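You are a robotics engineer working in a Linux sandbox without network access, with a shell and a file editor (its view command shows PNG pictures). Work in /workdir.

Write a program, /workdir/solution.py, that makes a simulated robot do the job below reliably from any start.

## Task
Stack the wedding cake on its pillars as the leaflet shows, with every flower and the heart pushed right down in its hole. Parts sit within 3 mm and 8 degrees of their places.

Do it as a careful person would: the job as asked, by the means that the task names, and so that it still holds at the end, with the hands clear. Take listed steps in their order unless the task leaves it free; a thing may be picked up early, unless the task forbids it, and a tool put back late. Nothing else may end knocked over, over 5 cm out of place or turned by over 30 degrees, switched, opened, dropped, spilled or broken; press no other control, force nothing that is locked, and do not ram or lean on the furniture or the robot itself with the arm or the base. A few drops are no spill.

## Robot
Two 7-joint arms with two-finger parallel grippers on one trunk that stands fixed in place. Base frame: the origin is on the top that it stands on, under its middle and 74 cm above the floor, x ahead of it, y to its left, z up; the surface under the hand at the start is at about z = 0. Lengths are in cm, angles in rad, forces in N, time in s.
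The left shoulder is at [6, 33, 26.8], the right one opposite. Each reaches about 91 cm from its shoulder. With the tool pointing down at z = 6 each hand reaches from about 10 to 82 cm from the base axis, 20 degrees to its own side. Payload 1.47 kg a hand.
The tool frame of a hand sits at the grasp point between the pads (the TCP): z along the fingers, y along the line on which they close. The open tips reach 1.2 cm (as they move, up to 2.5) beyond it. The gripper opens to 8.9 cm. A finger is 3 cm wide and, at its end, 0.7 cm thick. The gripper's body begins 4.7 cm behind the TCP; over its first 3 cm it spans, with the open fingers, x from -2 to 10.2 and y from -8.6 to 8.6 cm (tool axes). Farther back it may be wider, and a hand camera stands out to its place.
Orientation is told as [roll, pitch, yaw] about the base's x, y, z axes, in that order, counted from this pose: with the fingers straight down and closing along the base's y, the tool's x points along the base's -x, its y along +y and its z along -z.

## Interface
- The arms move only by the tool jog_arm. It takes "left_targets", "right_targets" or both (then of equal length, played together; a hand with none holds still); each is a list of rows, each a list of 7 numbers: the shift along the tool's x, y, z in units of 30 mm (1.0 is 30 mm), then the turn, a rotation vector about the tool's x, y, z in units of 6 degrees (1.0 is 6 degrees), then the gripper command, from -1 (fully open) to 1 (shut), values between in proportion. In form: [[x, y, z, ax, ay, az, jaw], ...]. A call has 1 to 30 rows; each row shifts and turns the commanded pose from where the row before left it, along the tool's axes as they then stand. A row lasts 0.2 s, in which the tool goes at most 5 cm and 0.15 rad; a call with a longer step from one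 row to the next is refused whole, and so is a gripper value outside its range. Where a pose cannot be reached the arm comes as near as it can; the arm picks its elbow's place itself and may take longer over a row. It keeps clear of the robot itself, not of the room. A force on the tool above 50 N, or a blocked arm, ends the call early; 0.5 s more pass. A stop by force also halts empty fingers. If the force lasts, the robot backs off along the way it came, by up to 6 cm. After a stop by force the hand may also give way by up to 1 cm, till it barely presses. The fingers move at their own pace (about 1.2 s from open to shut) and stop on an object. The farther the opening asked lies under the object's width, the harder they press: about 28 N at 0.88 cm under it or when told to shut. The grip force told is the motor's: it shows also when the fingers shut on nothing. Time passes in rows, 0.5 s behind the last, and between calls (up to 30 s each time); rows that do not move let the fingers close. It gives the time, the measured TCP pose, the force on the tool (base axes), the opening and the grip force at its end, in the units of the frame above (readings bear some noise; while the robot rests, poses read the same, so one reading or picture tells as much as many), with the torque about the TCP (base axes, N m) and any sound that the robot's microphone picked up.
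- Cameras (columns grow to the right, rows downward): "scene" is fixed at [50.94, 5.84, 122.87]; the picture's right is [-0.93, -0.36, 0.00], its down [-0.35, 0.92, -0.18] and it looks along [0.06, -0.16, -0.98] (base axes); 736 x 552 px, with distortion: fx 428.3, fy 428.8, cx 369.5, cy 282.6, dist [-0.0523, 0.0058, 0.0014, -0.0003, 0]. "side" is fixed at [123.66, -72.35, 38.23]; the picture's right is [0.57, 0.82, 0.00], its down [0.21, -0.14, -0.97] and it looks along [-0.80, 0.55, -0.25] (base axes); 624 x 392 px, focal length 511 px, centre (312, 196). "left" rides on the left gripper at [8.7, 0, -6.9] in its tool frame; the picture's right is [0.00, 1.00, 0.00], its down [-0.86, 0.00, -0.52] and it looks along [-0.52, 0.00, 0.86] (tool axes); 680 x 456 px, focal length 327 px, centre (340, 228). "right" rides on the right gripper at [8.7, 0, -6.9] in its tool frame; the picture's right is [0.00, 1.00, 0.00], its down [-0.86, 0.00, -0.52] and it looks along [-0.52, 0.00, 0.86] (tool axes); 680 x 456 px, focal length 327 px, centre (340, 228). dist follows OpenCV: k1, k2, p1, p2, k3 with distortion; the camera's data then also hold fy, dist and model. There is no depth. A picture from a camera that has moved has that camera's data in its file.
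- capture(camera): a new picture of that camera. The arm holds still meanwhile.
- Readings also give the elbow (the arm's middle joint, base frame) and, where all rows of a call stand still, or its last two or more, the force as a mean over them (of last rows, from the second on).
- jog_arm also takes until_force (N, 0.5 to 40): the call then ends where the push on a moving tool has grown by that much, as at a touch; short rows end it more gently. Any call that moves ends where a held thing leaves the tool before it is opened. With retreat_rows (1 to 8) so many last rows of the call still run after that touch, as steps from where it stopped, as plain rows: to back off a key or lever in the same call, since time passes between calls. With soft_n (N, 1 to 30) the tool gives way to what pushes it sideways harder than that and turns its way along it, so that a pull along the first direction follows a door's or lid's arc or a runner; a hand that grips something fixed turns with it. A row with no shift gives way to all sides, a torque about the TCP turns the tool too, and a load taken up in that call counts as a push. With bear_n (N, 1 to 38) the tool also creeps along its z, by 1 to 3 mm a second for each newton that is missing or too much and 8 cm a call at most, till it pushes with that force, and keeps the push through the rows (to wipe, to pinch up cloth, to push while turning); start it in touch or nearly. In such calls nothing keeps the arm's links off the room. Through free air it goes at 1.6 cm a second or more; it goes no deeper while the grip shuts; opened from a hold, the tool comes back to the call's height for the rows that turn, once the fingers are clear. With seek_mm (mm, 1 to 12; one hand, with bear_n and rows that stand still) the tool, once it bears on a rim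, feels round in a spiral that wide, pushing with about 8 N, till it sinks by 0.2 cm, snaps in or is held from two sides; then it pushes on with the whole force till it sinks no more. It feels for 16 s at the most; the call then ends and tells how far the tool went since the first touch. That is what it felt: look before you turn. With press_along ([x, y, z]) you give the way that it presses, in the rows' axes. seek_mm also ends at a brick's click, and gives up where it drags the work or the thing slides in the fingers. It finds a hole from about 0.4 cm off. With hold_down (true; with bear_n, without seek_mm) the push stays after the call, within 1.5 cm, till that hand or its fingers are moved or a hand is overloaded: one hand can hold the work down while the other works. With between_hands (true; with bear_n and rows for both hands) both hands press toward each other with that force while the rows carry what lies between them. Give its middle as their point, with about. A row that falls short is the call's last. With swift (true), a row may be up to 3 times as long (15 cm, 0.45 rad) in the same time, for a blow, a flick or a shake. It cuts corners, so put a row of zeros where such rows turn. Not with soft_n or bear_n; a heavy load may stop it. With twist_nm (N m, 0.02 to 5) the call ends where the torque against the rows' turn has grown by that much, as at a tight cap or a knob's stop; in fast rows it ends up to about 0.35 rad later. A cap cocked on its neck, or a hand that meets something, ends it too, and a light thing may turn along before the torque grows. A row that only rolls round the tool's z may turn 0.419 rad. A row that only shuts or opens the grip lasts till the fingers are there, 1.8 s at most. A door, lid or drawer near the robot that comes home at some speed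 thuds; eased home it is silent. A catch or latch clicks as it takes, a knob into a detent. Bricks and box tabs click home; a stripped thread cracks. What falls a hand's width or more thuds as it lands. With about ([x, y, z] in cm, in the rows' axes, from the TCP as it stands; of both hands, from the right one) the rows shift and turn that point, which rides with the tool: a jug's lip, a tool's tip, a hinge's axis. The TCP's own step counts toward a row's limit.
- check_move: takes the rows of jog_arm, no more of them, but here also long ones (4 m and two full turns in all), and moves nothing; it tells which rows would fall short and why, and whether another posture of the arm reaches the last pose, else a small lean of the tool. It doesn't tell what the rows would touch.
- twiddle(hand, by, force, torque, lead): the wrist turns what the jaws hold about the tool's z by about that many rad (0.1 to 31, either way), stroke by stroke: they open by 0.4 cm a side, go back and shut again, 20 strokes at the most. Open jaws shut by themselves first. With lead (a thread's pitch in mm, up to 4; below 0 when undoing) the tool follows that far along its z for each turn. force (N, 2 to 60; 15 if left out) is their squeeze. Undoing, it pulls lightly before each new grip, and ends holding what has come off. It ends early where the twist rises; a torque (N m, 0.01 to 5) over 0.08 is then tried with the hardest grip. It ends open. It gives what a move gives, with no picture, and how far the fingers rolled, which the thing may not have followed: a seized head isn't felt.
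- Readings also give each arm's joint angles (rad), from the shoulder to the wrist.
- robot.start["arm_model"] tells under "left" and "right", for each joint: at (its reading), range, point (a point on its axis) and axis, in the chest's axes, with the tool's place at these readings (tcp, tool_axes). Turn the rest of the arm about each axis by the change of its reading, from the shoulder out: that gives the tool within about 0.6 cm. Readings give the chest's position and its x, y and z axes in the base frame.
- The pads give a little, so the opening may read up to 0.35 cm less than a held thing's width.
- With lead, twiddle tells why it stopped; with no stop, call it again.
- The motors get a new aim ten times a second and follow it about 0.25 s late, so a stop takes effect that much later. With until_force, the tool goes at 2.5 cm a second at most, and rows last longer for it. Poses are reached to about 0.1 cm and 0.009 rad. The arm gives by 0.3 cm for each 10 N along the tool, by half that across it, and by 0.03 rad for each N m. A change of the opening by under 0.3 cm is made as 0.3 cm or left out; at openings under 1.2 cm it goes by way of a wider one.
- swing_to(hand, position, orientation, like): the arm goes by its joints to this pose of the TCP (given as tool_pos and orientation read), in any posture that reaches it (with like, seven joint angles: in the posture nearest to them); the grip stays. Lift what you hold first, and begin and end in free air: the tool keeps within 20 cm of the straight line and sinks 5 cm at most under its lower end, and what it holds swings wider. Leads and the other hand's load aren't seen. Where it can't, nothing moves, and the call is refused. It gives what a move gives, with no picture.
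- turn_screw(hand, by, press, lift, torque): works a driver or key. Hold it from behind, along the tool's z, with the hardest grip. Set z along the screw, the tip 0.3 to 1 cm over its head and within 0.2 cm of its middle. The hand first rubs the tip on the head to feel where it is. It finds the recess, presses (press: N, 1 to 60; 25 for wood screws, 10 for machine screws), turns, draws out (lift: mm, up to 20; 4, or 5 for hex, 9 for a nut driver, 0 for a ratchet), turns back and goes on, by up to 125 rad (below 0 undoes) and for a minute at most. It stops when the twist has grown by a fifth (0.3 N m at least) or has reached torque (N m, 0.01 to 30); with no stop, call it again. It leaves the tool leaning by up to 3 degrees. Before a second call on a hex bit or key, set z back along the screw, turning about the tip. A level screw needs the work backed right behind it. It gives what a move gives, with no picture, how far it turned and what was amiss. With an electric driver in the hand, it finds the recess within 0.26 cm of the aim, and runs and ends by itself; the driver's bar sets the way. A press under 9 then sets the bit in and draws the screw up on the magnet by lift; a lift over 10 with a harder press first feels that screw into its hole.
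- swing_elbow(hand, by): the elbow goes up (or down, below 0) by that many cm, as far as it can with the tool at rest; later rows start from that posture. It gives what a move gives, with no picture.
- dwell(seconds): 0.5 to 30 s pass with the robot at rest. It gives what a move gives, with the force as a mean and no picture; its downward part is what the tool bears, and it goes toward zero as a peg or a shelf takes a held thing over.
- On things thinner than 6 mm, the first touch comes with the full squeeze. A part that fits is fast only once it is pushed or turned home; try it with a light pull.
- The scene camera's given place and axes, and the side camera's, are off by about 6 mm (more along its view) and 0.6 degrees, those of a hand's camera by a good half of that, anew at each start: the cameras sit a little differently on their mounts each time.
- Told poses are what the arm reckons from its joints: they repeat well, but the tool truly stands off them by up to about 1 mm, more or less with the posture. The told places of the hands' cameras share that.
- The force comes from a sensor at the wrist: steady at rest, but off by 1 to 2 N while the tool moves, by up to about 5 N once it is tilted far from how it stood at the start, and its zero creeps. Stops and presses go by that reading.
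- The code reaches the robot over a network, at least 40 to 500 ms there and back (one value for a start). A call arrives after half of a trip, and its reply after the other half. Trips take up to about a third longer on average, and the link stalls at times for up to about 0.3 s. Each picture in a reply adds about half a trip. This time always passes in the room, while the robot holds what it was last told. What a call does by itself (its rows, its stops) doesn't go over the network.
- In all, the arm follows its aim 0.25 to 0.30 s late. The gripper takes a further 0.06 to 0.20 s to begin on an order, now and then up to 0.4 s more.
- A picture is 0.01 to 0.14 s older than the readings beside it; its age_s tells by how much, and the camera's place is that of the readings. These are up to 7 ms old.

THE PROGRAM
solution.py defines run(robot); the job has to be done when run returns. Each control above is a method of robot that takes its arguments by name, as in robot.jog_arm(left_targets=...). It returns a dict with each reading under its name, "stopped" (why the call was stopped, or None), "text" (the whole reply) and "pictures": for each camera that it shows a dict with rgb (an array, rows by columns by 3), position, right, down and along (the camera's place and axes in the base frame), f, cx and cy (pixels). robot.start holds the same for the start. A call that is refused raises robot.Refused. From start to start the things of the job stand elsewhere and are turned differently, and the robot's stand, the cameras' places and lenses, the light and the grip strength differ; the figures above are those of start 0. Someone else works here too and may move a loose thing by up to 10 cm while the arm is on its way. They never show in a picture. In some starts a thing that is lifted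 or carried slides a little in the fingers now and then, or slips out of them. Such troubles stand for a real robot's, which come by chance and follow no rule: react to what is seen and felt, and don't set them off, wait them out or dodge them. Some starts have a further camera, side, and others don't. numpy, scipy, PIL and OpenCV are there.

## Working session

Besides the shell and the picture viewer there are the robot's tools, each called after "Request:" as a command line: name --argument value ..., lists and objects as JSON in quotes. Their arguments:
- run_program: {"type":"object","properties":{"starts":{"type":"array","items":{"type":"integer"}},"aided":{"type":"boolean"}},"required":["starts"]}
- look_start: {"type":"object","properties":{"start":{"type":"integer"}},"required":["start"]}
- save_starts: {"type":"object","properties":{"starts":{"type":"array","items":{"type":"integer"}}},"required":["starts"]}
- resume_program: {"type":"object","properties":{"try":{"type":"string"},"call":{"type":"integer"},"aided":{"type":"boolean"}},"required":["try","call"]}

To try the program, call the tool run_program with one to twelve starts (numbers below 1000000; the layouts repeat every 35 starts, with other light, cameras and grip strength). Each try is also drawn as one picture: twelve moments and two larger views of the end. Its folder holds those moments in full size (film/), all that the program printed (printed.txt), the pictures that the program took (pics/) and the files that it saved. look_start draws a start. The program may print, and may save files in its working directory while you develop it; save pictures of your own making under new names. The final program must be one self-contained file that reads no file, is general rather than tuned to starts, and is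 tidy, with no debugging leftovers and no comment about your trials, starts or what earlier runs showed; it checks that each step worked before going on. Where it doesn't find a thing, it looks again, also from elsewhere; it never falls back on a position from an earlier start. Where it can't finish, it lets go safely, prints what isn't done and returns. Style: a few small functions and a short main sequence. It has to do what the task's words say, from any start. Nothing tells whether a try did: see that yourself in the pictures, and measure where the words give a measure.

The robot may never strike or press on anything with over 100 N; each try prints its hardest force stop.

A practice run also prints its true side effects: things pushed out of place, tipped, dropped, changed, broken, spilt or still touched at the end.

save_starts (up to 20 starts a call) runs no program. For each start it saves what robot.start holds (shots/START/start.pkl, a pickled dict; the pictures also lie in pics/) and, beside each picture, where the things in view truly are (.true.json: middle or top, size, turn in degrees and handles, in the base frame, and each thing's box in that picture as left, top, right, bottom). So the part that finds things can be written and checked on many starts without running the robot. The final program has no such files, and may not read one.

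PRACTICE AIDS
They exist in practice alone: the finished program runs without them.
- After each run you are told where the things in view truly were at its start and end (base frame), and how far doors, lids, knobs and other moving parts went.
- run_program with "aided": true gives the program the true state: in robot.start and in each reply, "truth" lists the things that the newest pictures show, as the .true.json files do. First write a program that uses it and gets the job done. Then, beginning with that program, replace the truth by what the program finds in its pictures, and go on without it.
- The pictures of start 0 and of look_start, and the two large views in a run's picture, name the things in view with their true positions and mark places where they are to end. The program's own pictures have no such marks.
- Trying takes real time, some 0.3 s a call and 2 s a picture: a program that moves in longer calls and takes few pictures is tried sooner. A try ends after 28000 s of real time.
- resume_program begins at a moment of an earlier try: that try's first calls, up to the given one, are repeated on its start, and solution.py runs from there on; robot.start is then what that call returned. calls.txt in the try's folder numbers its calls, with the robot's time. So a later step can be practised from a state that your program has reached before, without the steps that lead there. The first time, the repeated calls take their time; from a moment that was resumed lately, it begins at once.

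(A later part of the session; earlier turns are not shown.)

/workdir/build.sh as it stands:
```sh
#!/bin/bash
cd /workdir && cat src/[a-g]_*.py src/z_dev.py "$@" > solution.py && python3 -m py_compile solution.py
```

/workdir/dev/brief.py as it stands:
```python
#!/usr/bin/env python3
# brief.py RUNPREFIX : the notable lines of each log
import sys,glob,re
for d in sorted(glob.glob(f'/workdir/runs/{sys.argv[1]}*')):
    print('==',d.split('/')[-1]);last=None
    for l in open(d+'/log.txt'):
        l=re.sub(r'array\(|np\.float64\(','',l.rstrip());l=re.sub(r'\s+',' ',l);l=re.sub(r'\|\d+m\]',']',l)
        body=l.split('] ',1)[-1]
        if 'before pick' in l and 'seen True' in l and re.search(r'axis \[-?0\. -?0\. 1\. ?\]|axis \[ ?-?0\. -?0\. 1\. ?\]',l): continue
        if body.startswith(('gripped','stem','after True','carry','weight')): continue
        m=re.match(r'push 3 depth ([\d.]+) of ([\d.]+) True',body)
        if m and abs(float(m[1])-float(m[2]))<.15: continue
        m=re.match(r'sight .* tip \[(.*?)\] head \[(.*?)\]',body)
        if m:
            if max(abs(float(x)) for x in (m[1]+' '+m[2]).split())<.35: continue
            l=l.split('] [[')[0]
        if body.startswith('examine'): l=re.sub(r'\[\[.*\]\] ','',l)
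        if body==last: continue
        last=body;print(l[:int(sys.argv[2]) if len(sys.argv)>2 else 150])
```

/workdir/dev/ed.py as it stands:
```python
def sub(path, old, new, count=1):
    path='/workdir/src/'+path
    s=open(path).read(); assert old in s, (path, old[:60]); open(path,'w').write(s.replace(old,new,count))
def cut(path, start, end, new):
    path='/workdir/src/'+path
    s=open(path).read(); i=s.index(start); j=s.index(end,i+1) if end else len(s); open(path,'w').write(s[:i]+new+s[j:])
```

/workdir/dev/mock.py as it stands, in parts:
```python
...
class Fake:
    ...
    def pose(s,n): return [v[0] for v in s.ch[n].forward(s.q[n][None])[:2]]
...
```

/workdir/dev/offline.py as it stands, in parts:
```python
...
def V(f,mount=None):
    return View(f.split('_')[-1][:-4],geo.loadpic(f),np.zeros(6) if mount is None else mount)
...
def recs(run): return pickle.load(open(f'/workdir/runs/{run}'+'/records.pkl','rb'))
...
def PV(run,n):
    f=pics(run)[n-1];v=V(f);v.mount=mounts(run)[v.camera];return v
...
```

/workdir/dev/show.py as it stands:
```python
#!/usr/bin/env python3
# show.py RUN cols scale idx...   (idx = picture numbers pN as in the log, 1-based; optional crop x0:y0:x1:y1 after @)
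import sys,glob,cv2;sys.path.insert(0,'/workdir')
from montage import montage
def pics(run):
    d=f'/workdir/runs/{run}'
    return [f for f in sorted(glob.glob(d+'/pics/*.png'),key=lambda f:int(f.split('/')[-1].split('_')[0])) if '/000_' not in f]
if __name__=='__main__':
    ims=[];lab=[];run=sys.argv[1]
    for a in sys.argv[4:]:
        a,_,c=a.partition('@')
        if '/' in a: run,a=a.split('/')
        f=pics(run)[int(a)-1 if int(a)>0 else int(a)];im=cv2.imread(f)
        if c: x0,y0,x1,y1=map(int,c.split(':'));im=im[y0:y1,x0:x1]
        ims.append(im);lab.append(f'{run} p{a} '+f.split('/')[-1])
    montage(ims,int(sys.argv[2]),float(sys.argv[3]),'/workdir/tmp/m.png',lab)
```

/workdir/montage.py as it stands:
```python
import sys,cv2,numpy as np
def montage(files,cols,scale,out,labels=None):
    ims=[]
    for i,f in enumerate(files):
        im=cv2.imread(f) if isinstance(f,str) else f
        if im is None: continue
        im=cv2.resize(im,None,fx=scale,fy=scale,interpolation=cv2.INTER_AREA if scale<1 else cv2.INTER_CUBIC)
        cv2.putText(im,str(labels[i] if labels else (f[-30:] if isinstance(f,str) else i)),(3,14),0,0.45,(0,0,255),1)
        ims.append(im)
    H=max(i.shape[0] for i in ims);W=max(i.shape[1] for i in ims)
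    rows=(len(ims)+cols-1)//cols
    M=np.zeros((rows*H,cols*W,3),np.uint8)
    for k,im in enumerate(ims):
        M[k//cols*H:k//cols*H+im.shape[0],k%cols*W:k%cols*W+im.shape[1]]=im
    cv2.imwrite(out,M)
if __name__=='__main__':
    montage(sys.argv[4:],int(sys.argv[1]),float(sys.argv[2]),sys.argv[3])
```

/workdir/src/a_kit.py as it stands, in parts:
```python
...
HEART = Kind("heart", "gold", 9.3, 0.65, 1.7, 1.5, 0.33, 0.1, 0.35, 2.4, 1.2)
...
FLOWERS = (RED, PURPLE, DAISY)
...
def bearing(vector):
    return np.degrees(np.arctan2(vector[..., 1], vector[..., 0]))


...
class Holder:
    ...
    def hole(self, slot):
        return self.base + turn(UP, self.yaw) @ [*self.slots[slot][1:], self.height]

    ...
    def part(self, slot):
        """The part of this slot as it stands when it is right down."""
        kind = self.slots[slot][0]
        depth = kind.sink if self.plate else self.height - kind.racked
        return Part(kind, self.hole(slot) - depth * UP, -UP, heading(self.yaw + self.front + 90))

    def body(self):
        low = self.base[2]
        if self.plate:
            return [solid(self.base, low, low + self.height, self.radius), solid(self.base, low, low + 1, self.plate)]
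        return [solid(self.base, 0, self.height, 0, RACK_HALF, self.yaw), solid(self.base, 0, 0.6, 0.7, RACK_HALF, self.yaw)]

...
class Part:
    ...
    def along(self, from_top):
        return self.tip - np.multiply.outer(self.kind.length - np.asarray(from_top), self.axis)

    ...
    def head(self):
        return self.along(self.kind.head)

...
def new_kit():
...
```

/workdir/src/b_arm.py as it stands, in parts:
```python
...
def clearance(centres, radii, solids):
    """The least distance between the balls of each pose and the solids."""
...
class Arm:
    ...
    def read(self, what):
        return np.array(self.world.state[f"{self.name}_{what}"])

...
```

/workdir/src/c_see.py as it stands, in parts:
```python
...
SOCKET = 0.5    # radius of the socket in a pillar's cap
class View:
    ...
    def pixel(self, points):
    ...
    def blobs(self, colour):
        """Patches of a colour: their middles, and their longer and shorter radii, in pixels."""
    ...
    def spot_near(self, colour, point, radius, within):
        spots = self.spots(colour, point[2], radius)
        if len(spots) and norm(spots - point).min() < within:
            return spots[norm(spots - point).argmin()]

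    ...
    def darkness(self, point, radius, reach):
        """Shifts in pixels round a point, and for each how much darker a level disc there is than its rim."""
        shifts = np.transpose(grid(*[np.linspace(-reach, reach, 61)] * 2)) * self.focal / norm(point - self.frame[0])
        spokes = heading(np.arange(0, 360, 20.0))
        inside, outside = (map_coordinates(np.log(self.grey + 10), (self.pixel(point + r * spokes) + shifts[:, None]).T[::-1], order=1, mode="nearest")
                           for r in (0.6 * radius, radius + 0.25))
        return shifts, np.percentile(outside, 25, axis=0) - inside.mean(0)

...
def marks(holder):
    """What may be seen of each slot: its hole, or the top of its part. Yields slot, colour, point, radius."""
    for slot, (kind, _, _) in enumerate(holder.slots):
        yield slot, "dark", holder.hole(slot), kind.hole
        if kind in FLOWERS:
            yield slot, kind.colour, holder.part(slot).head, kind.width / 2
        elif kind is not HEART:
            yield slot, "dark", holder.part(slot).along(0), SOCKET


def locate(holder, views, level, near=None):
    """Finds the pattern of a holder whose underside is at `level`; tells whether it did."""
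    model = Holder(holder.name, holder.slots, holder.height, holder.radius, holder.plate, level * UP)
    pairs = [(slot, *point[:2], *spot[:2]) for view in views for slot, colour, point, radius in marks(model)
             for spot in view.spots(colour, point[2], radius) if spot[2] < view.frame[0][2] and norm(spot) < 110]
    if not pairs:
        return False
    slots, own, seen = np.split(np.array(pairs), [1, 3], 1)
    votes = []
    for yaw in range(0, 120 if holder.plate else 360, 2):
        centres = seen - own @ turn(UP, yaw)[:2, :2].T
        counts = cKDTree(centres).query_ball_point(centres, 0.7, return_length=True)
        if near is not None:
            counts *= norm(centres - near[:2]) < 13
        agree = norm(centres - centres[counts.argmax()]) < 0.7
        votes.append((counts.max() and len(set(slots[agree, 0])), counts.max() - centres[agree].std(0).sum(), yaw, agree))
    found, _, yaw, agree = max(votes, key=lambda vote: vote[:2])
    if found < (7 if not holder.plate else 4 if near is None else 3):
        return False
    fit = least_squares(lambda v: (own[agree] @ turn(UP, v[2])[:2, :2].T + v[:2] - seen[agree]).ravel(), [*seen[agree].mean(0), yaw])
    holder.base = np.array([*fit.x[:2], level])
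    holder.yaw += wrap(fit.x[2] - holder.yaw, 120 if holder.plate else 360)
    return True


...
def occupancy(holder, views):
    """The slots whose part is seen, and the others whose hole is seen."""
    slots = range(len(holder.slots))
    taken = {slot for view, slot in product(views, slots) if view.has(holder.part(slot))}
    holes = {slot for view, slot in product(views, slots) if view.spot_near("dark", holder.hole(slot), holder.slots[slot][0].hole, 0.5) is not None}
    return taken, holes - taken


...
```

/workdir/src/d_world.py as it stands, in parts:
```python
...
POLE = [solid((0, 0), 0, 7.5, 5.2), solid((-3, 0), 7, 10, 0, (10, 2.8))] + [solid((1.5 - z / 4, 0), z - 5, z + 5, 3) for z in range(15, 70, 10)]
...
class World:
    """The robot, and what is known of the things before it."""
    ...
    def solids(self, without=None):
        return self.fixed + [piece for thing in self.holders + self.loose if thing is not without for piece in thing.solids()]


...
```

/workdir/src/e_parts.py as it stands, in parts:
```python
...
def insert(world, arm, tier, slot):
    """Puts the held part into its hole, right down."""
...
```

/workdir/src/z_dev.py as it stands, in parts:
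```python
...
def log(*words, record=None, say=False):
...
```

```bash
cd /workdir && python3 dev/brief.py 013_start28 170 | head -70; sed -n 1,200p runs/013_start17/calls.txt | sed -n 50,85p | cut -c1-220
```

```text
== 013_start28
[10|p5|13s] leaflet 3 365 slope 1.74 width 39.8 top 28.9 -128.0
[24|p12|38s] survey [(64.99, -28.16, 135.1), (42.66, -9.94, 13.1), (22.74, 6.73, 16.9), (24.57, 26.92, 16.9)] {11, 14}
[38|p15|61s] push 3 depth 0.52 of 2.4 True [ 0.1 -0.3 0.1] 3.28
[39|p15|63s] push 6 depth 2.35 of 2.4 True [-0.3 -0.4 0.8] 3.28
[64|p21|98s] REFUSED swing_to it found no way there; nothing moved [48.2 -4.8 15.7] [ 0.59 0.2 0. 2.01 -0. 0.94 0.59]
[72|p21|110s] RETRY Trouble('the right arm cannot swing there')
[76|p23|114s] stock [0, 1, 2, 3, 4, 5, 8, 9, 10, 12, 13, 15] [0, 2] [ 65. -28.2] [ 42.7 -10. ]
[76|p23|114s] REFUSED swing_to it found no way there; nothing moved [48.2 -4.9 15.7] [ 0.59 0.2 0. 2.01 -0. 0.94 0.59]
[84|p23|125s] RETRY Trouble('the right arm cannot swing there')
[88|p25|130s] stock [0, 1, 2, 3, 4, 5, 8, 9, 10, 12, 13, 15] [0, 2] [ 65. -28.2] [ 42.7 -10. ]
[88|p25|130s] REFUSED swing_to it found no way there; nothing moved [48.2 -4.9 15.7] [ 0.59 0.2 0. 2.01 -0. 0.94 0.59]
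[96|p25|143s] RETRY Trouble('the right arm cannot swing there')
[100|p27|148s] stock [0, 1, 2, 3, 4, 5, 8, 9, 10, 12, 13, 15] [0, 2] [ 65. -28.2] [ 42.7 -10. ]
[100|p27|148s] REFUSED swing_to it found no way there; nothing moved [48.2 -4.9 15.7] [ 0.59 0.2 0. 2.01 -0. 0.94 0.59]
[108|p27|160s] RETRY Trouble('the right arm cannot swing there')
[112|p29|164s] stock [0, 1, 2, 3, 4, 5, 8, 9, 10, 12, 13, 15] [0, 2] [ 65. -28.2] [ 42.6 -10. ]
[112|p29|164s] REFUSED swing_to it found no way there; nothing moved [48.2 -4.9 15.7] [ 0.59 0.2 0. 2.01 -0. 0.94 0.59]
[122|p31|176s] sight large rose tip [-0.16 0.06 -0.87] head [ 0.02 0.12 -0.87
[126|p33|179s] sight large rose tip [ 0.04 0.08 -0.4 ] head [-0.01 -0.12 -0.4 
[128|p33|183s] push 3 depth 1.37 of 1.36 False [-0.1 0.1 -0.3] 3.2
[134|p34|190s] press 4 proud -0.02
[178|p45|256s] push 3 depth 7.26 of 7.45 True [-0.6 -1.3 -0.7] 2.24
[179|p45|257s] push 6 depth 7.55 of 7.45 True [-0.1 -1.1 -0.1] 2.24
[185|p47|262s] checked bottom tier [0, 1, 2, 3, 4, 5] [] [42.82 -9.96 0. ] 12.2
[195|p49|280s] forces [[ 0.4, 1. , -0.3]), [ 0. , -0.9, 0. ])]
[198|p49|284s] forces [[ 4. , 2.8, -2.5]), [-3.3, -2.9, -2.1])]
[202|p49|294s] forces [[ 4.3, 2.7, -2.3]), [-4. , -2.3, -1.9])]
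[204|p49|296s] forces [[ 4.1, 2.6, -2.1]), [-4.1, -3. , -1.3])]
[210|p50|305s] placed True True [-0.12 0.02 0. ] 0.4
[214|p51|311s] spotted
[216|p52|314s] spotted ('purple', 62.0, -44.0, 4.0) ('yellow', 76.0, -18.0, 1.0)
[222|p55|324s] examine small rose ([ 62.55, -43.78, 3.65]), [-0., -0., -1.]))
[232|p58|337s] sight small rose tip [-0.11 -0.05 -0.39] head [-0.08 0.03 -0.38
[234|p58|340s] push 3 depth 2.22 of 2.15 False [ 0.6 -1.5 -0.1] 2.68
[241|p59|348s] press 4 proud -0.07
[322|p80|457s] checked middle tier [] [0] [ 47.32 -14.5 14.35] 54.3
[326|p81|463s] spotted ('yellow', 76.0, -18.0, 1.0)
[332|p84|470s] spotted ('yellow', 76.0, -18.0, 1.0) ('purple', 47.0, -7.0, 22.0)
[339|p87|482s] examine small rose None
[342|p88|486s] spotted ('yellow', 76.0, -18.0, 1.0) ('purple', 47.0, -7.0, 22.0)
[350|p91|500s] examine small rose None
[353|p92|504s] spotted ('yellow', 76.0, -18.0, 1.0)
[356|p93|509s] spotted ('yellow', 76.0, -18.0, 1.0) ('purple', 47.0, -6.0, 22.0) ('purple', 38.0, -9.0, 22.0)
[362|p96|519s] examine small rose None
[370|p99|533s] examine small rose None
[370|p99|533s] RETRY Trouble('a small rose is nowhere to be seen')
[379|p101|550s] press 4 proud -0.06
[380|p101|551s] stock [12, 13, 15] [0, 1, 2, 3, 4, 5] [ 65. -28.1] [ 42.8 -10.1]
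[387|p104|560s] TROUBLE the middle tier is not in sight
[389|p104|566s] end
50 93.5 s swing_to
51 95.4 s swing_to
52 95.8 s capture
53 96.3 s capture
54 97.7 s jog_arm
55 100.3 s jog_arm
56 101.8 s jog_arm
57 103.0 s jog_arm
58 103.4 s capture
59 105.5 s swing_to
60 107.6 s swing_to
61 108.0 s capture
62 111.7 s jog_arm
63 113.7 s jog_arm
64 115.2 s jog_arm
65 118.0 s swing_to
66 119.6 s swing_to
67 121.2 s swing_to
68 123.8 s swing_to
69 126.1 s swing_to
70 127.8 s swing_to
71 129.5 s swing_to
72 131.1 s swing_to
73 132.6 s swing_to
74 135.7 s swing_to
75 136.0 s capture
76 139.2 s swing_to
77 139.5 s capture
78 141.9 s swing_to
79 144.3 s swing_to
80 146.9 s swing_to
81 149.2 s swing_to
82 151.5 s swing_to
83 154.0 s swing_to
84 156.4 s swing_to
85 158.0 s swing_to
```

```bash
cd /workdir && cat > tmp/q1.py <<'EOF'
import sys;sys.path.insert(0,'/workdir/dev')
from offline import *
import re
class R: pass
for run in ('013_start28','013_start17','013_start5','013_start7'):
    rs=recs(run)
    r=next(r[2] for r in rs if r[1][0]=='RETRY')
    rob=R();rob.start=r['state'];w=World(rob)
    line=next(l for l in open(f'runs/{run}/log.txt') if 'REFUSED' in l)
    q=np.array([float(x) for x in re.findall(r'\[([^\]]*)\]',line)[-1].split()])
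    print(run,line.strip()[-90:])
    print(' left',w.left.pose[0],w.left.pose[1][:,2].round(2),w.left.read('joint angles'),'gap',w.left.gap)
    print(' right',w.right.pose[0],w.right.read('joint angles'))
    c,rad=w.right.body(q[None]);print(' clearance to left',clearance(c,rad,w.left.solids()),' links',clearance(c[:,-6:],6.0,w.left.solids()),'pole',clearance(c,rad,POLE))
    print(' bottom',r['holders'][1][:2])
    for n,ww,rr in rs:
        if ww[0]=='sight': print('   ',n,ww[1],rr['pose'][0].round(1),bearing(rr['pose'][1][:,0]).round(),rr['pose'][1][:,2].round(2))
EOF
python3 tmp/q1.py | head -60; ls runs/013_start28 runs/013_start28/film | head -40
```

```text
013_start28 d no way there; nothing moved [48.2 -4.8 15.7] [ 0.59  0.2   0.    2.01 -0.    0.94  0.59]
 left [42.65  3.96 20.43] [-0.  -0.6 -0.8] [ 0.475 -0.131  0.005  2.386  0.871  0.766  1.438] gap 8.88
 right [50.2  -7.24 17.61] [ 0.431  0.166  0.101  2.002 -0.019  0.937  0.606]
 clearance to left [2.89842682]  links [10.262474] pole [27.63888168]
 bottom (array([42.65648029, -9.94060943,  0.        ]), 13.117377491531988)
    15 large rose [ 44.4 -17.2  15.8] 0.0 [-0.01  0.   -1.  ]
    19 large rose [35.6 -7.8 15.7] -0.0 [ 0.  0. -1.]
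    31 large rose [48.2 -5.  15.7] -0.0 [-0.  0. -1.]
    33 large rose [48.2 -4.6 14.7] -0.0 [ 0.05 -0.02 -1.  ]
    37 long pillar [ 38.4 -14.1  25.2] 0.0 [ 0.  0. -1.]
    41 long pillar [ 48.5 -11.7  25.4] 0.0 [ 0. -0. -1.]
    45 long pillar [41.4 -4.3 25.2] 0.0 [-0.  0. -1.]
    58 small rose [ 43.  -15.   28.1] -0.0 [-0. -0. -1.]
    62 small rose [37.7 -8.4 28. ] 0.0 [ 0.  0. -1.]
    66 small rose [46.5 -6.4 28.1] 0.0 [ 0. -0. -1.]
    70 short pillar [ 39.6 -13.   36.2] -0.0 [-0.  0. -1.]
    74 short pillar [ 46.8 -11.1  36.1] 15.0 [ 0.01 -0.01 -1.  ]
    78 short pillar [41.9 -5.8 36. ] 0.0 [ 0.   -0.01 -1.  ]
013_start17 d no way there; nothing moved [51.4 -0.5 15.9] [ 0.62  0.36 -0.    1.77  0.    1.01  0.62]
 left [46.88  7.58 20.49] [-0.  -0.6 -0.8] [ 0.319 -0.049  0.023  2.288  0.845  0.859  1.356] gap 8.89
 right [53.85 -3.46 18.07] [ 0.51   0.323  0.049  1.773 -0.019  1.011  0.637]
 clearance to left [2.14749174]  links [10.163761] pole [27.51608658]
 bottom (array([46.86308843, -6.31273417,  0.        ]), 21.514754422530537)
    15 large rose [ 49.6 -13.2  15.8] -0.0 [ 0. -0. -1.]
    19 large rose [39.4 -5.3 15.8] 0.0 [-0. -0. -1.]
013_start5 d no way there; nothing moved [54.5 -0.8 15.7] [ 0.59  0.44 -0.    1.66  0.    1.04  0.59]
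 left [49.24  7.76 20.49] [ 0.  -0.6 -0.8] [0.283 0.017 0.035 2.21  0.829 0.878 1.354] gap 8.88
 right [56.85 -3.73 18.  ] [ 0.468  0.398  0.063  1.669 -0.028  1.033  0.604]
 clearance to left [2.44534092]  links [10.085234] pole [28.05224228]
 bottom (array([49.20868929, -6.09095571,  0.        ]), 14.99006236817968)
    15 large rose [ 51.1 -13.3  15.8] 0.0 [ 0.01  0.   -1.  ]
    19 large rose [42.  -4.2 15.8] 0.0 [-0. -0. -1.]
013_start7 d no way there; nothing moved [48.8 -2.9 15.7] [ 0.61  0.25  0.    1.94 -0.01  0.95  0.62]
 left [43.62  5.6  20.5 ] [ 0.  -0.6 -0.8] [ 0.401 -0.124  0.023  2.374  0.864  0.805  1.4  ] gap 8.88
 right [50.92 -5.59 17.76] [ 0.496  0.204  0.058  1.95  -0.021  0.946  0.628]
 clearance to left [2.76929026]  links [10.349405] pole [27.50527191]
 bottom (array([43.62081003, -8.33097212,  0.        ]), 15.997996928053603)
    15 large rose [ 45.6 -15.5  15.8] 0.0 [-0.  0. -1.]
    19 large rose [36.4 -6.6 15.7] 0.0 [ 0. -0. -1.]
runs/013_start28:
calls.txt
film
film.png
log.txt
pics
printed.txt
records.pkl
solution.py

runs/013_start28/film:
00_0s.png
01_26s.png
02_63s.png
03_85s.png
04_108s.png
05_138s.png
06_180s.png
07_224s.png
08_281s.png
09_350s.png
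10_459s.png
11_566s.png
```

```bash
cd /workdir && python3 dev/show.py 013_start28 3 0.75 p18 p19 p30 p31 p32 p33 && sed -n 108,130p runs/013_start28/calls.txt | tr '\n' ';'; grep -n "sight large" runs/013_start28/log.txt | cut -c1-220; cat runs/013_start28/printed.txt | cut -c1-200 | tail -12
```

```text
5:[36|p15|58s|4m] sight large rose tip [ 0.02 -0.03 -0.1 ] head [-0.01 -0.   -0.1 ] [array([ 0.08, -0.02]), array([0.09, 0.04])] gap 3.28
11:[52|p19|80s|6m] sight large rose tip [ 0.02 -0.   -0.02] head [-0.   -0.   -0.02] [array([0.07, 0.02]), array([ 0.05, -0.01])] gap 3.36
67:[122|p31|176s|13m] sight large rose tip [-0.16  0.06 -0.87] head [ 0.02  0.12 -0.87] [array([-0.02, -0.03]), array([ 0.15, -0.04])] gap 3.2
68:[126|p33|179s|14m] sight large rose tip [ 0.04  0.08 -0.4 ] head [-0.01 -0.12 -0.4 ] [array([-0.02, -0.01]), array([ 0.15, -0.05])] gap 3.2
[72|p21|110s|8m] RETRY Trouble('the right arm cannot swing there')
[84|p23|125s|9m] RETRY Trouble('the right arm cannot swing there')
[96|p25|143s|11m] RETRY Trouble('the right arm cannot swing there')
[108|p27|160s|12m] RETRY Trouble('the right arm cannot swing there')
[370|p99|533s|46m] RETRY Trouble('a small rose is nowhere to be seen')
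Stopped: the middle tier is not in sight.
Not done: the top tier is not on its pillars.
Not done: the top tier lacks daisy, daisy, daisy, heart.
[389|p104|566s|48m] endTraceback (most recent call last):
  File "/workdir/dev/show.py", line 13, in <module>
    f=pics(run)[int(a)-1 if int(a)>0 else int(a)];im=cv2.imread(f)
                            ~~~^^^
ValueError: invalid literal for int() with base 10: 'p18'
```

View /workdir/tmp/m.png

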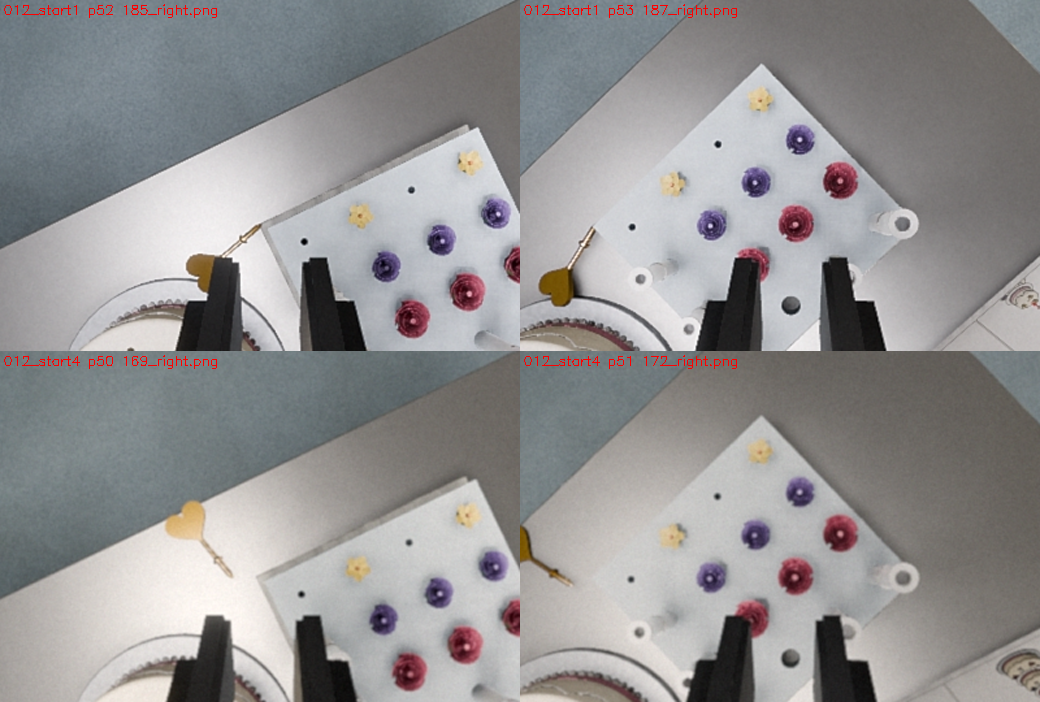

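```bash
cd /workdir && python3 dev/show.py 013_start28 3 0.7 18 19 30 31 47 80 && sed -n 108,130p runs/013_start28/calls.txt | tr '\n' ';'
```

```text
108 159.6 s swing_to;109 162.1 s swing_to;110 162.2 s capture;111 164.2 s swing_to;112 164.2 s capture;113 166.6 s swing_to;114 167.6 s swing_to;115 168.9 s swing_to;116 169.9 s swing_to;117 170.8 s swing_to;118 172.9 s swing_to;119 174.7 s swing_to;120 175.6 s swing_to;121 175.6 s capture;122 175.7 s capture;123 178.0 s swing_to;124 179.1 s swing_to;125 179.1 s capture;126 179.2 s capture;127 180.2 s jog_arm;128 182.6 s jog_arm;129 183.8 s jog_arm;130 184.8 s jog_arm;
```

View /workdir/tmp/m.png

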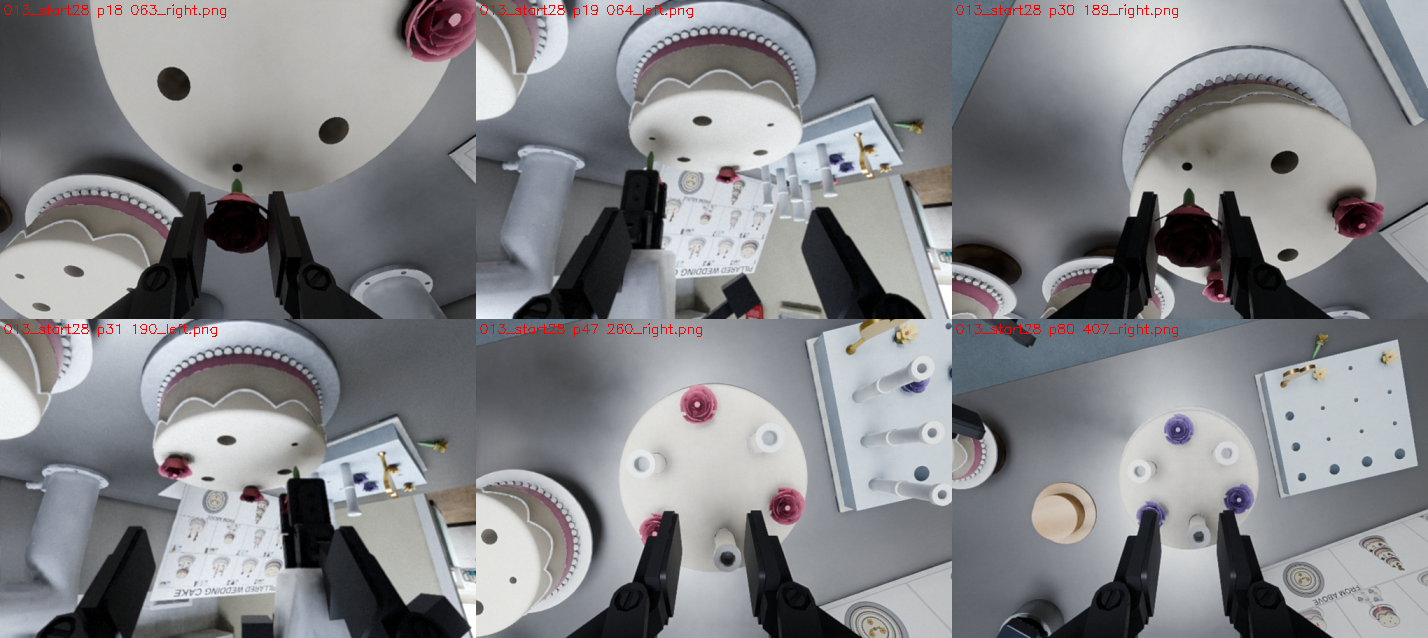

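```bash
cd /workdir && python3 dev/show.py 013_start28 6 1.0 18@230:230:450:420 22@230:230:450:420 24@230:230:450:420 26@230:230:450:420 28@230:230:450:420 29@230:230:450:420 30@230:230:450:420 32@230:230:450:420 013_start17/22@230:230:450:420 013_start17/24@230:230:450:420 013_start17/26@230:230:450:420 013_start17/29@230:230:450:420; grep -n "" runs/013_start28/log.txt | sed -n 56,68p | cut -c1-170
```

```text
56:[107|p27|159s|12m] REFUSED swing_to it found no way there; nothing moved [48.2 -4.9 15.7] [ 0.59  0.2   0.    2.01 -0.    0.94  0.59]
57:[108|p27|160s|12m] REFUSED swing_to it found no way there; nothing moved [48.2 -4.9 15.7] [ 0.59  0.2   0.    2.01 -0.    0.94  0.59]
58:[108|p27|160s|12m] RETRY Trouble('the right arm cannot swing there')
59:[112|p29|164s|12m] stock [0, 1, 2, 3, 4, 5, 8, 9, 10, 12, 13, 15] [0, 2] [ 65.  -28.2] [ 42.6 -10. ]
60:[112|p29|164s|12m] REFUSED swing_to it found no way there; nothing moved [48.2 -4.9 15.7] [ 0.59  0.2   0.    2.01 -0.    0.94  0.59]
61:[113|p29|167s|12m] REFUSED swing_to it found no way there; nothing moved [48.2 -4.9 15.7] [ 0.59  0.2   0.    2.01 -0.    0.94  0.59]
62:[114|p29|168s|13m] REFUSED swing_to it found no way there; nothing moved [48.2 -4.9 15.7] [ 0.59  0.2   0.    2.01 -0.    0.94  0.59]
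63:[115|p29|169s|13m] REFUSED swing_to it found no way there; nothing moved [48.2 -4.9 15.7] [ 0.59  0.2   0.    2.01 -0.    0.94  0.59]
64:[116|p29|170s|13m] REFUSED swing_to it found no way there; nothing moved [48.2 -4.9 15.7] [ 0.59  0.2   0.    2.01 -0.    0.94  0.59]
65:[117|p29|171s|13m] REFUSED swing_to it found no way there; nothing moved [48.2 -4.9 15.7] [ 0.59  0.2   0.    2.01 -0.    0.94  0.59]
66:[118|p29|173s|13m] REFUSED swing_to it found no way there; nothing moved [48.2 -4.9 15.7] [ 0.59  0.2   0.    2.01 -0.    0.94  0.59]
67:[122|p31|176s|13m] sight large rose tip [-0.16  0.06 -0.87] head [ 0.02  0.12 -0.87] [array([-0.02, -0.03]), array([ 0.15, -0.04])] gap 3.2
68:[126|p33|179s|14m] sight large rose tip [ 0.04  0.08 -0.4 ] head [-0.01 -0.12 -0.4 ] [array([-0.02, -0.01]), array([ 0.15, -0.05])] gap 3.2
```

View /workdir/tmp/m.png

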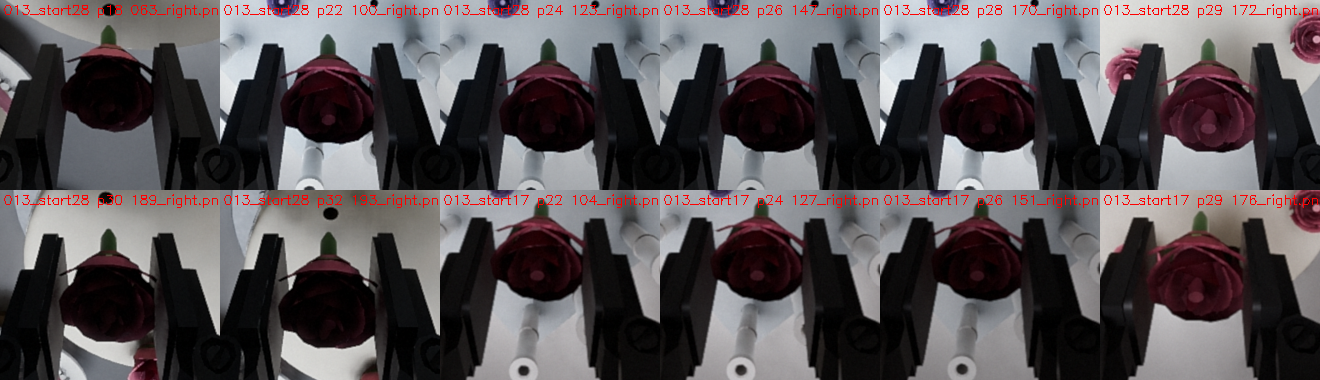

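```bash
cd /workdir && grep -h "stock" runs/013_start{5,7,17}/log.txt | sed 's/\[0, 1, 2.*15\]//' | cut -c1-120; python3 dev/show.py 013_start17 3 0.7 23 25 29 013_start28/101 013_start28/102 013_start28/103; cat > tmp/q2.py <<'EOF'
import sys;sys.path.insert(0,'/workdir/dev')
from offline import *
def hold(run,k,base=None,yaw=None):
    r=next(r[2] for r in recs(run) if r[1][0]=='survey');rack,tiers=new_kit();h=[rack,*tiers][k];h.base,h.yaw=r['holders'][k][:2]
    if base is not None:h.base,h.yaw=np.array(base),yaw
    return h
def tell(run,n,h):
    v=PV(run,n);out=[]
    for slot,colour,point,radius in marks(h):
        s=v.spot_near(colour,point,radius,1.2)
        if s is not None: out.append((slot,colour,round(point[2],1),(s-point)[:2].round(2).tolist()))
    print(run,n,occupancy(h,[v]),[round(v.darkness(h.part(s).along(0),SOCKET,.4)[1].max(),2) for s in (3,4,5)],out)
for n in (23,25,29): tell('013_start17',n,hold('013_start17',1))
tell('013_start28',47,hold('013_start28',1))
for n in (80,102,103,104): tell('013_start28',n,hold('013_start28',2,[42.7,-9.94,14.35],12.6))
EOF
python3 tmp/q2.py
```

```text
[75|p23|112s|9m] stock [0, 1, 2, 3, 4, 5, 8, 9, 10, 11, 12, 13, 14] [0, 2] [ 65.  -28.3] [49.2 -6.1]
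[87|p25|128s|10m] stock [0, 1, 2, 3, 4, 5, 8, 9, 10, 11, 12, 13, 14] [0, 2] [ 65.1 -28.2] [49.3 -6.1]
[99|p27|144s|11m] stock [0, 1, 2, 3, 4, 5, 8, 9, 10, 11, 12, 13, 14] [0, 2] [ 65.  -28.2] [49.3 -6.1]
[111|p29|162s|13m] stock [0, 1, 2, 3, 4, 5, 8, 9, 10, 11, 12, 13, 14] [0, 2] [ 65.  -28.2] [49.2 -6.1]
[76|p23|131s|10m] stock  [0, 2] [ 65.  -28.4] [43.6 -8.4]
[88|p25|149s|11m] stock  [0, 2] [ 65.  -28.4] [43.6 -8.3]
[100|p27|169s|13m] stock  [0, 2] [ 65.  -28.4] [43.6 -8.3]
[112|p29|186s|14m] stock  [0, 2] [ 65.  -28.4] [43.6 -8.3]
[77|p23|139s|10m] stock [0, 1, 2, 3, 4, 5, 8, 9, 10, 12, 13] [0, 2] [ 65.  -28.3] [46.9 -6.3]
[89|p25|164s|12m] stock [0, 1, 2, 3, 4, 5, 8, 9, 10, 12, 13] [0, 2] [ 65.  -28.3] [46.3 -6. ]
[101|p27|187s|13m] stock [0, 1, 2, 3, 4, 5, 8, 9, 10, 12, 13] [0, 2] [ 65.  -28.3] [46.7 -6.2]
[113|p29|211s|15m] stock [0, 1, 2, 3, 4, 5, 8, 9, 10, 12, 13] [0, 2] [ 65.  -28.3] [46.9 -6.3]
013_start17 23 ({0}, {1, 3, 5}) [0.0, -0.04, -0.0] [(0, 'red', 10.1, [0.13, -0.16]), (1, 'dark', 8.7, [-0.02, 0.04]), (3, 'dark', 8.7, [-0.02, 0.03]), (5, 'dark', 8.7, [0.01, 0.02]), (5, 'dark', 14.3, [-0.97, 0.35])]
013_start17 25 ({0}, {1, 3, 5}) [0.0, -0.04, 0.01] [(0, 'red', 10.1, [0.13, -0.15]), (1, 'dark', 8.7, [-0.01, 0.04]), (3, 'dark', 8.7, [-0.03, 0.05]), (5, 'dark', 8.7, [0.0, 0.04]), (5, 'dark', 14.3, [-0.96, 0.38])]
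013_start17 29 ({0}, {1, 3, 5}) [0.0, -0.16, -0.0] [(0, 'dark', 8.7, [0.29, -0.19]), (0, 'red', 10.1, [0.15, -0.15]), (1, 'dark', 8.7, [-0.0, 0.04]), (3, 'dark', 8.7, [-0.01, 0.02]), (5, 'dark', 8.7, [0.01, 0.03]), (5, 'dark', 14.3, [-1.0, 0.39])]
013_start28 47 ({0, 1, 2, 3, 4, 5}, set()) [0.27, 1.28, 0.21] [(0, 'red', 10.1, [0.15, -0.19]), (1, 'red', 10.1, [0.15, -0.1]), (2, 'red', 10.1, [0.13, 0.69]), (4, 'dark', 14.3, [0.02, -0.06])]
013_start28 80 ({0, 1, 2, 3, 4, 5}, set()) [0.27, 0.89, 0.22] [(0, 'purple', 22.5, [0.08, -0.17]), (1, 'purple', 22.5, [0.06, -0.09]), (4, 'dark', 26.2, [-0.03, -0.14])]
013_start28 102 ({0, 1, 2, 3, 5}, set()) [0.27, 0.03, 0.22] [(0, 'purple', 22.5, [0.11, -0.12]), (1, 'purple', 22.5, [0.1, -0.05]), (2, 'purple', 22.5, [0.06, -0.14])]
013_start28 103 ({0, 1, 2, 4, 5}, set()) [0.12, 0.26, 0.2] [(1, 'purple', 22.5, [0.06, -0.03]), (2, 'purple', 22.5, [0.04, -0.12])]
013_start28 104 ({0, 1, 2, 3, 4}, set()) [0.2, 0.25, 0.1] [(0, 'purple', 22.5, [0.14, -0.15]), (1, 'purple', 22.5, [0.14, -0.05]), (2, 'purple', 22.5, [0.03, -0.15])]
```

View /workdir/tmp/m.png

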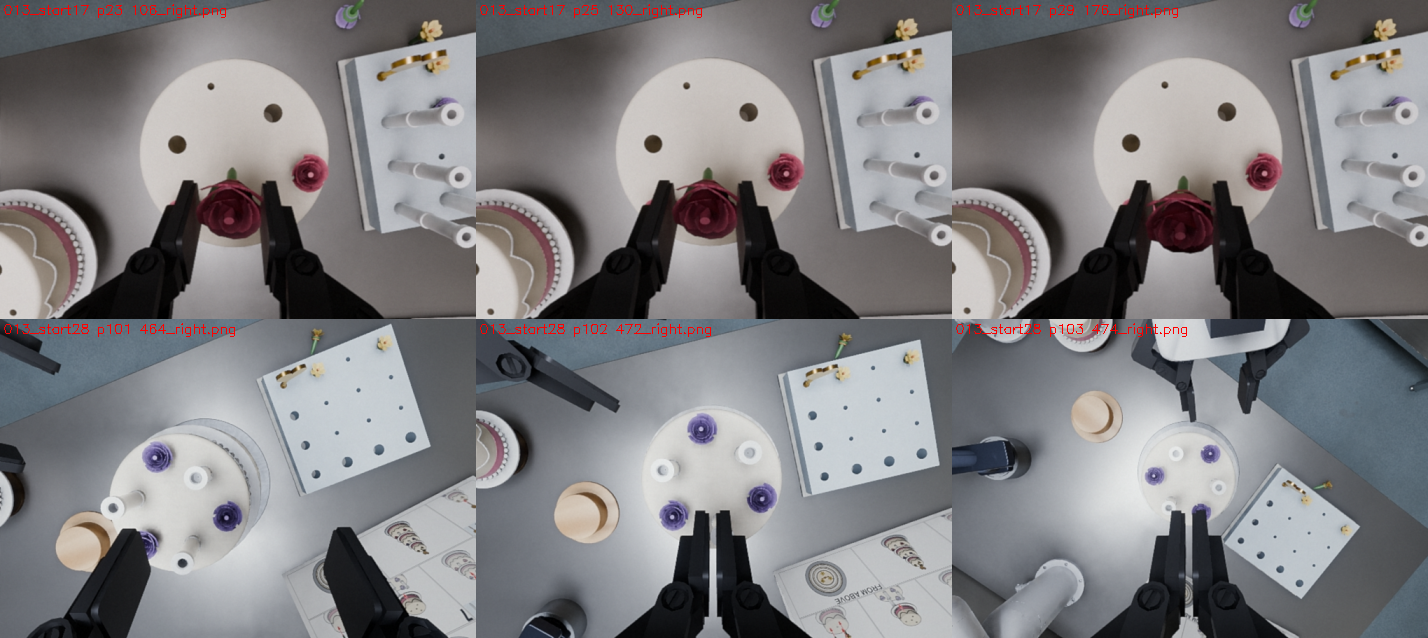

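```bash
cd /workdir && python3 - <<'EOF'
import sys;sys.path.insert(0,'dev')
from ed import sub,cut
sub('c_see.py','''    """What may be seen of each slot: its hole, or the top of its part. Yields slot, colour, point, radius."""
    for slot, (kind, _, _) in enumerate(holder.slots):
        yield slot, "dark", holder.hole(slot), kind.hole
        if kind in FLOWERS:
            yield slot, kind.colour, holder.part(slot).head, kind.width / 2
        elif kind is not HEART:
            yield slot, "dark", holder.part(slot).along(0), SOCKET
''','''    """What may be seen of each slot: its hole, or its flower's head. Yields slot, colour, point, radius."""
    for slot, (kind, _, _) in enumerate(holder.slots):
        yield slot, "dark", holder.hole(slot), kind.hole
        if kind in FLOWERS:
            yield slot, kind.colour, holder.part(slot).head, kind.width / 2
''')
sub('c_see.py','''    pairs = [(slot, *point[:2], *spot[:2]) for view''','''    pairs = [(slot, colour != "dark", *point[:2], *spot[:2]) for view''')
sub('c_see.py','''    slots, own, seen = np.split(np.array(pairs), [1, 3], 1)''','''    slots, coloured, own, seen = np.split(np.array(pairs), [1, 2, 4], 1)''')
sub('c_see.py','''        votes.append((counts.max() and len(set(slots[agree, 0])), counts.max() - centres[agree].std(0).sum(), yaw, agree))
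    found, _, yaw, agree = max(votes, key=lambda vote: vote[:2])
    if found < (7 if not holder.plate else 4 if near is None else 3):
''','''        evidence = len(set(slots[agree, 0])) + 0.4 * len(set(slots[agree & (coloured[:, 0] > 0), 0]))
        votes.append((counts.max() and evidence, counts.max() - centres[agree].std(0).sum(), yaw, agree))
    evidence, _, yaw, agree = max(votes, key=lambda vote: vote[:2])
    locate.last = evidence
    if evidence < (4 if holder.plate else 8):
''')
EOF
./build.sh; cat > tmp/q3.py <<'EOF'
import sys;sys.path.insert(0,'/workdir/dev')
from offline import *
for d in sorted(glob.glob('runs/01[0-3]_*')):
    run=d.split('/')[-1]
    try: P=pics(run)
    except Exception as e: print(run,e);continue
    if len(P)<2: continue
    views=[V(P[0]),V(P[1])];rack,tiers=new_kit();out=[]
    for h,l in zip((rack,*tiers),(0,0,4,4)):
        ok=locate(h,views,l);out.append((round(locate.last,1),ok and h.base[:2].round(1).tolist(),round(h.yaw)))
    print(run,out)
EOF
python3 tmp/q3.py
```

```text
010_start0 [(8.2, [65.6, -36.1], -46), (6.0, [47.7, -6.4], 18), (6.0, [24.2, 8.1], 22), (4.0, [24.2, 28.1], 22)]
010_start3 [(8.2, [65.1, -36.2], -46), (6.0, [50.3, -3.8], -19), (6.0, [24.7, 6.2], 21), (4.0, [25.1, 26.5], 21)]
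010_start6 [(7.8, False, 0), (6.0, [47.1, -5.7], -10), (6.0, [23.9, 7.6], 16), (4.0, [26.0, 28.0], 16)]
011_start1 [(7.2, False, 0), (6.0, [44.7, -8.8], 7), (6.0, [21.5, 9.2], 13), (4.0, [24.4, 29.4], 14)]
011_start10 [(14.8, [61.2, -31.8], 135), (6.0, [43.5, -11.4], 14), (6.0, [20.5, 3.0], 16), (4.0, [22.6, 23.0], 16)]
011_start11 [(9.0, [64.4, -28.8], 140), (6.0, [44.5, -7.2], 18), (6.0, [22.6, 5.5], 21), (4.0, [23.9, 25.8], 19)]
011_start17 [(12.4, [65.5, -28.1], 135), (6.0, [47.4, -6.2], 23), (6.0, [20.9, 8.6], 12), (4.0, [24.4, 28.7], 12)]
011_start2 [(14.2, [64.8, -28.3], 135), (6.0, [48.8, -3.3], 18), (6.0, [23.9, 7.5], 16), (4.0, [25.9, 27.7], 16)]
011_start21 [(12.8, [58.5, -28.4], 136), (6.0, [35.4, -10.2], 16), (6.0, [16.4, 6.3], 16), (4.0, [19.3, 26.3], 14)]
011_start22 [(12.8, [65.4, -28.6], 137), (6.0, [46.1, -5.1], -13), (6.0, [20.2, 7.6], 11), (4.0, [24.3, 27.7], 11)]
011_start24 [(12.2, [65.0, -27.7], 136), (6.0, [46.9, -5.5], 20), (6.0, [22.8, 6.6], 15), (4.0, [25.2, 26.6], 15)]
011_start28 [(12.8, [64.6, -28.2], 136), (6.0, [42.2, -9.8], 13), (6.0, [22.3, 6.8], 18), (4.0, [24.3, 27.0], 17)]
011_start4 [(8.2, [65.4, -35.9], -46), (6.0, [44.5, -9.4], 19), (6.0, [24.3, 8.3], 18), (4.0, [25.1, 28.6], 20)]
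011_start7 [(10.4, [64.8, -28.9], 138), (6.0, [43.8, -8.5], 17), (6.0, [22.6, 5.7], 10), (4.0, [25.9, 25.9], 12)]
011_start8 [(8.2, [65.6, -36.4], -46), (6.0, [42.6, -9.8], 20), (6.0, [22.2, 7.1], 13), (4.0, [25.4, 27.3], 13)]
012_start1 [(8.2, [65.3, -36.3], -46), (6.0, [44.7, -8.8], 7), (6.0, [21.5, 9.1], 13), (4.0, [24.3, 29.4], 14)]
012_start11 [(9.0, [64.4, -28.8], 140), (6.0, [44.5, -7.2], 18), (6.0, [22.6, 5.5], 21), (4.0, [23.9, 25.8], 19)]
012_start22 [(13.8, [65.4, -28.7], 137), (6.0, [46.1, -5.2], -13), (6.0, [20.2, 7.6], 11), (4.0, [24.3, 27.7], 11)]
012_start4 [(7.2, False, 0), (6.0, [44.5, -9.4], 19), (6.0, [24.3, 8.3], 18), (4.0, [25.1, 28.6], 19)]
013_start17 [(12.4, [65.5, -28.2], 135), (6.0, [47.4, -6.2], 23), (6.0, [20.9, 8.6], 12), (4.0, [24.4, 28.7], 12)]
013_start28 [(11.8, [64.6, -28.2], 136), (6.0, [42.3, -9.8], 13), (6.0, [22.3, 6.8], 18), (4.0, [24.3, 27.0], 17)]
013_start5 [(14.2, [65.0, -28.1], 138), (6.0, [49.1, -5.9], 15), (6.0, [22.2, 7.0], 13), (4.0, [24.6, 27.2], 15)]
013_start7 [(10.2, [65.1, -36.4], -48), (6.0, [43.8, -8.5], 17), (6.0, [22.7, 5.7], 10), (4.0, [25.9, 25.8], 12)]
```

```bash
cd /workdir && cat > tmp/q4.py <<'EOF'
import sys;sys.path.insert(0,'/workdir/dev')
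from offline import *
ims=[];lab=[]
for run in ('010_start0','010_start6','011_start1','013_start7','011_start8','011_start11'):
    v=V(pics(run)[0]);k=2;c=v.pixel(np.array([65,-28.3,5.]))
    M=np.array([[k,0,240-k*c[0]],[0,k,200-k*c[1]]]);im=cv2.warpAffine(np.ascontiguousarray(v.picture['rgb'][...,::-1]),M,(480,400),flags=cv2.INTER_CUBIC)
    for col,bgr in (('dark',(0,255,0)),('red',(0,0,255)),('purple',(255,0,255)),('yellow',(0,255,255))):
        for b in v.blobs(col): cv2.circle(im,tuple(np.round(M@[*b[:2],1]).astype(int)),int(k*np.sqrt(b[2]*b[3]))+1,bgr,1)
    ims.append(im);lab.append(run)
cv2.imwrite('tmp/m.png',np.vstack([np.hstack(ims[:3]),np.hstack(ims[3:])]))
EOF
python3 tmp/q4.py
```

```text
(no output)
```

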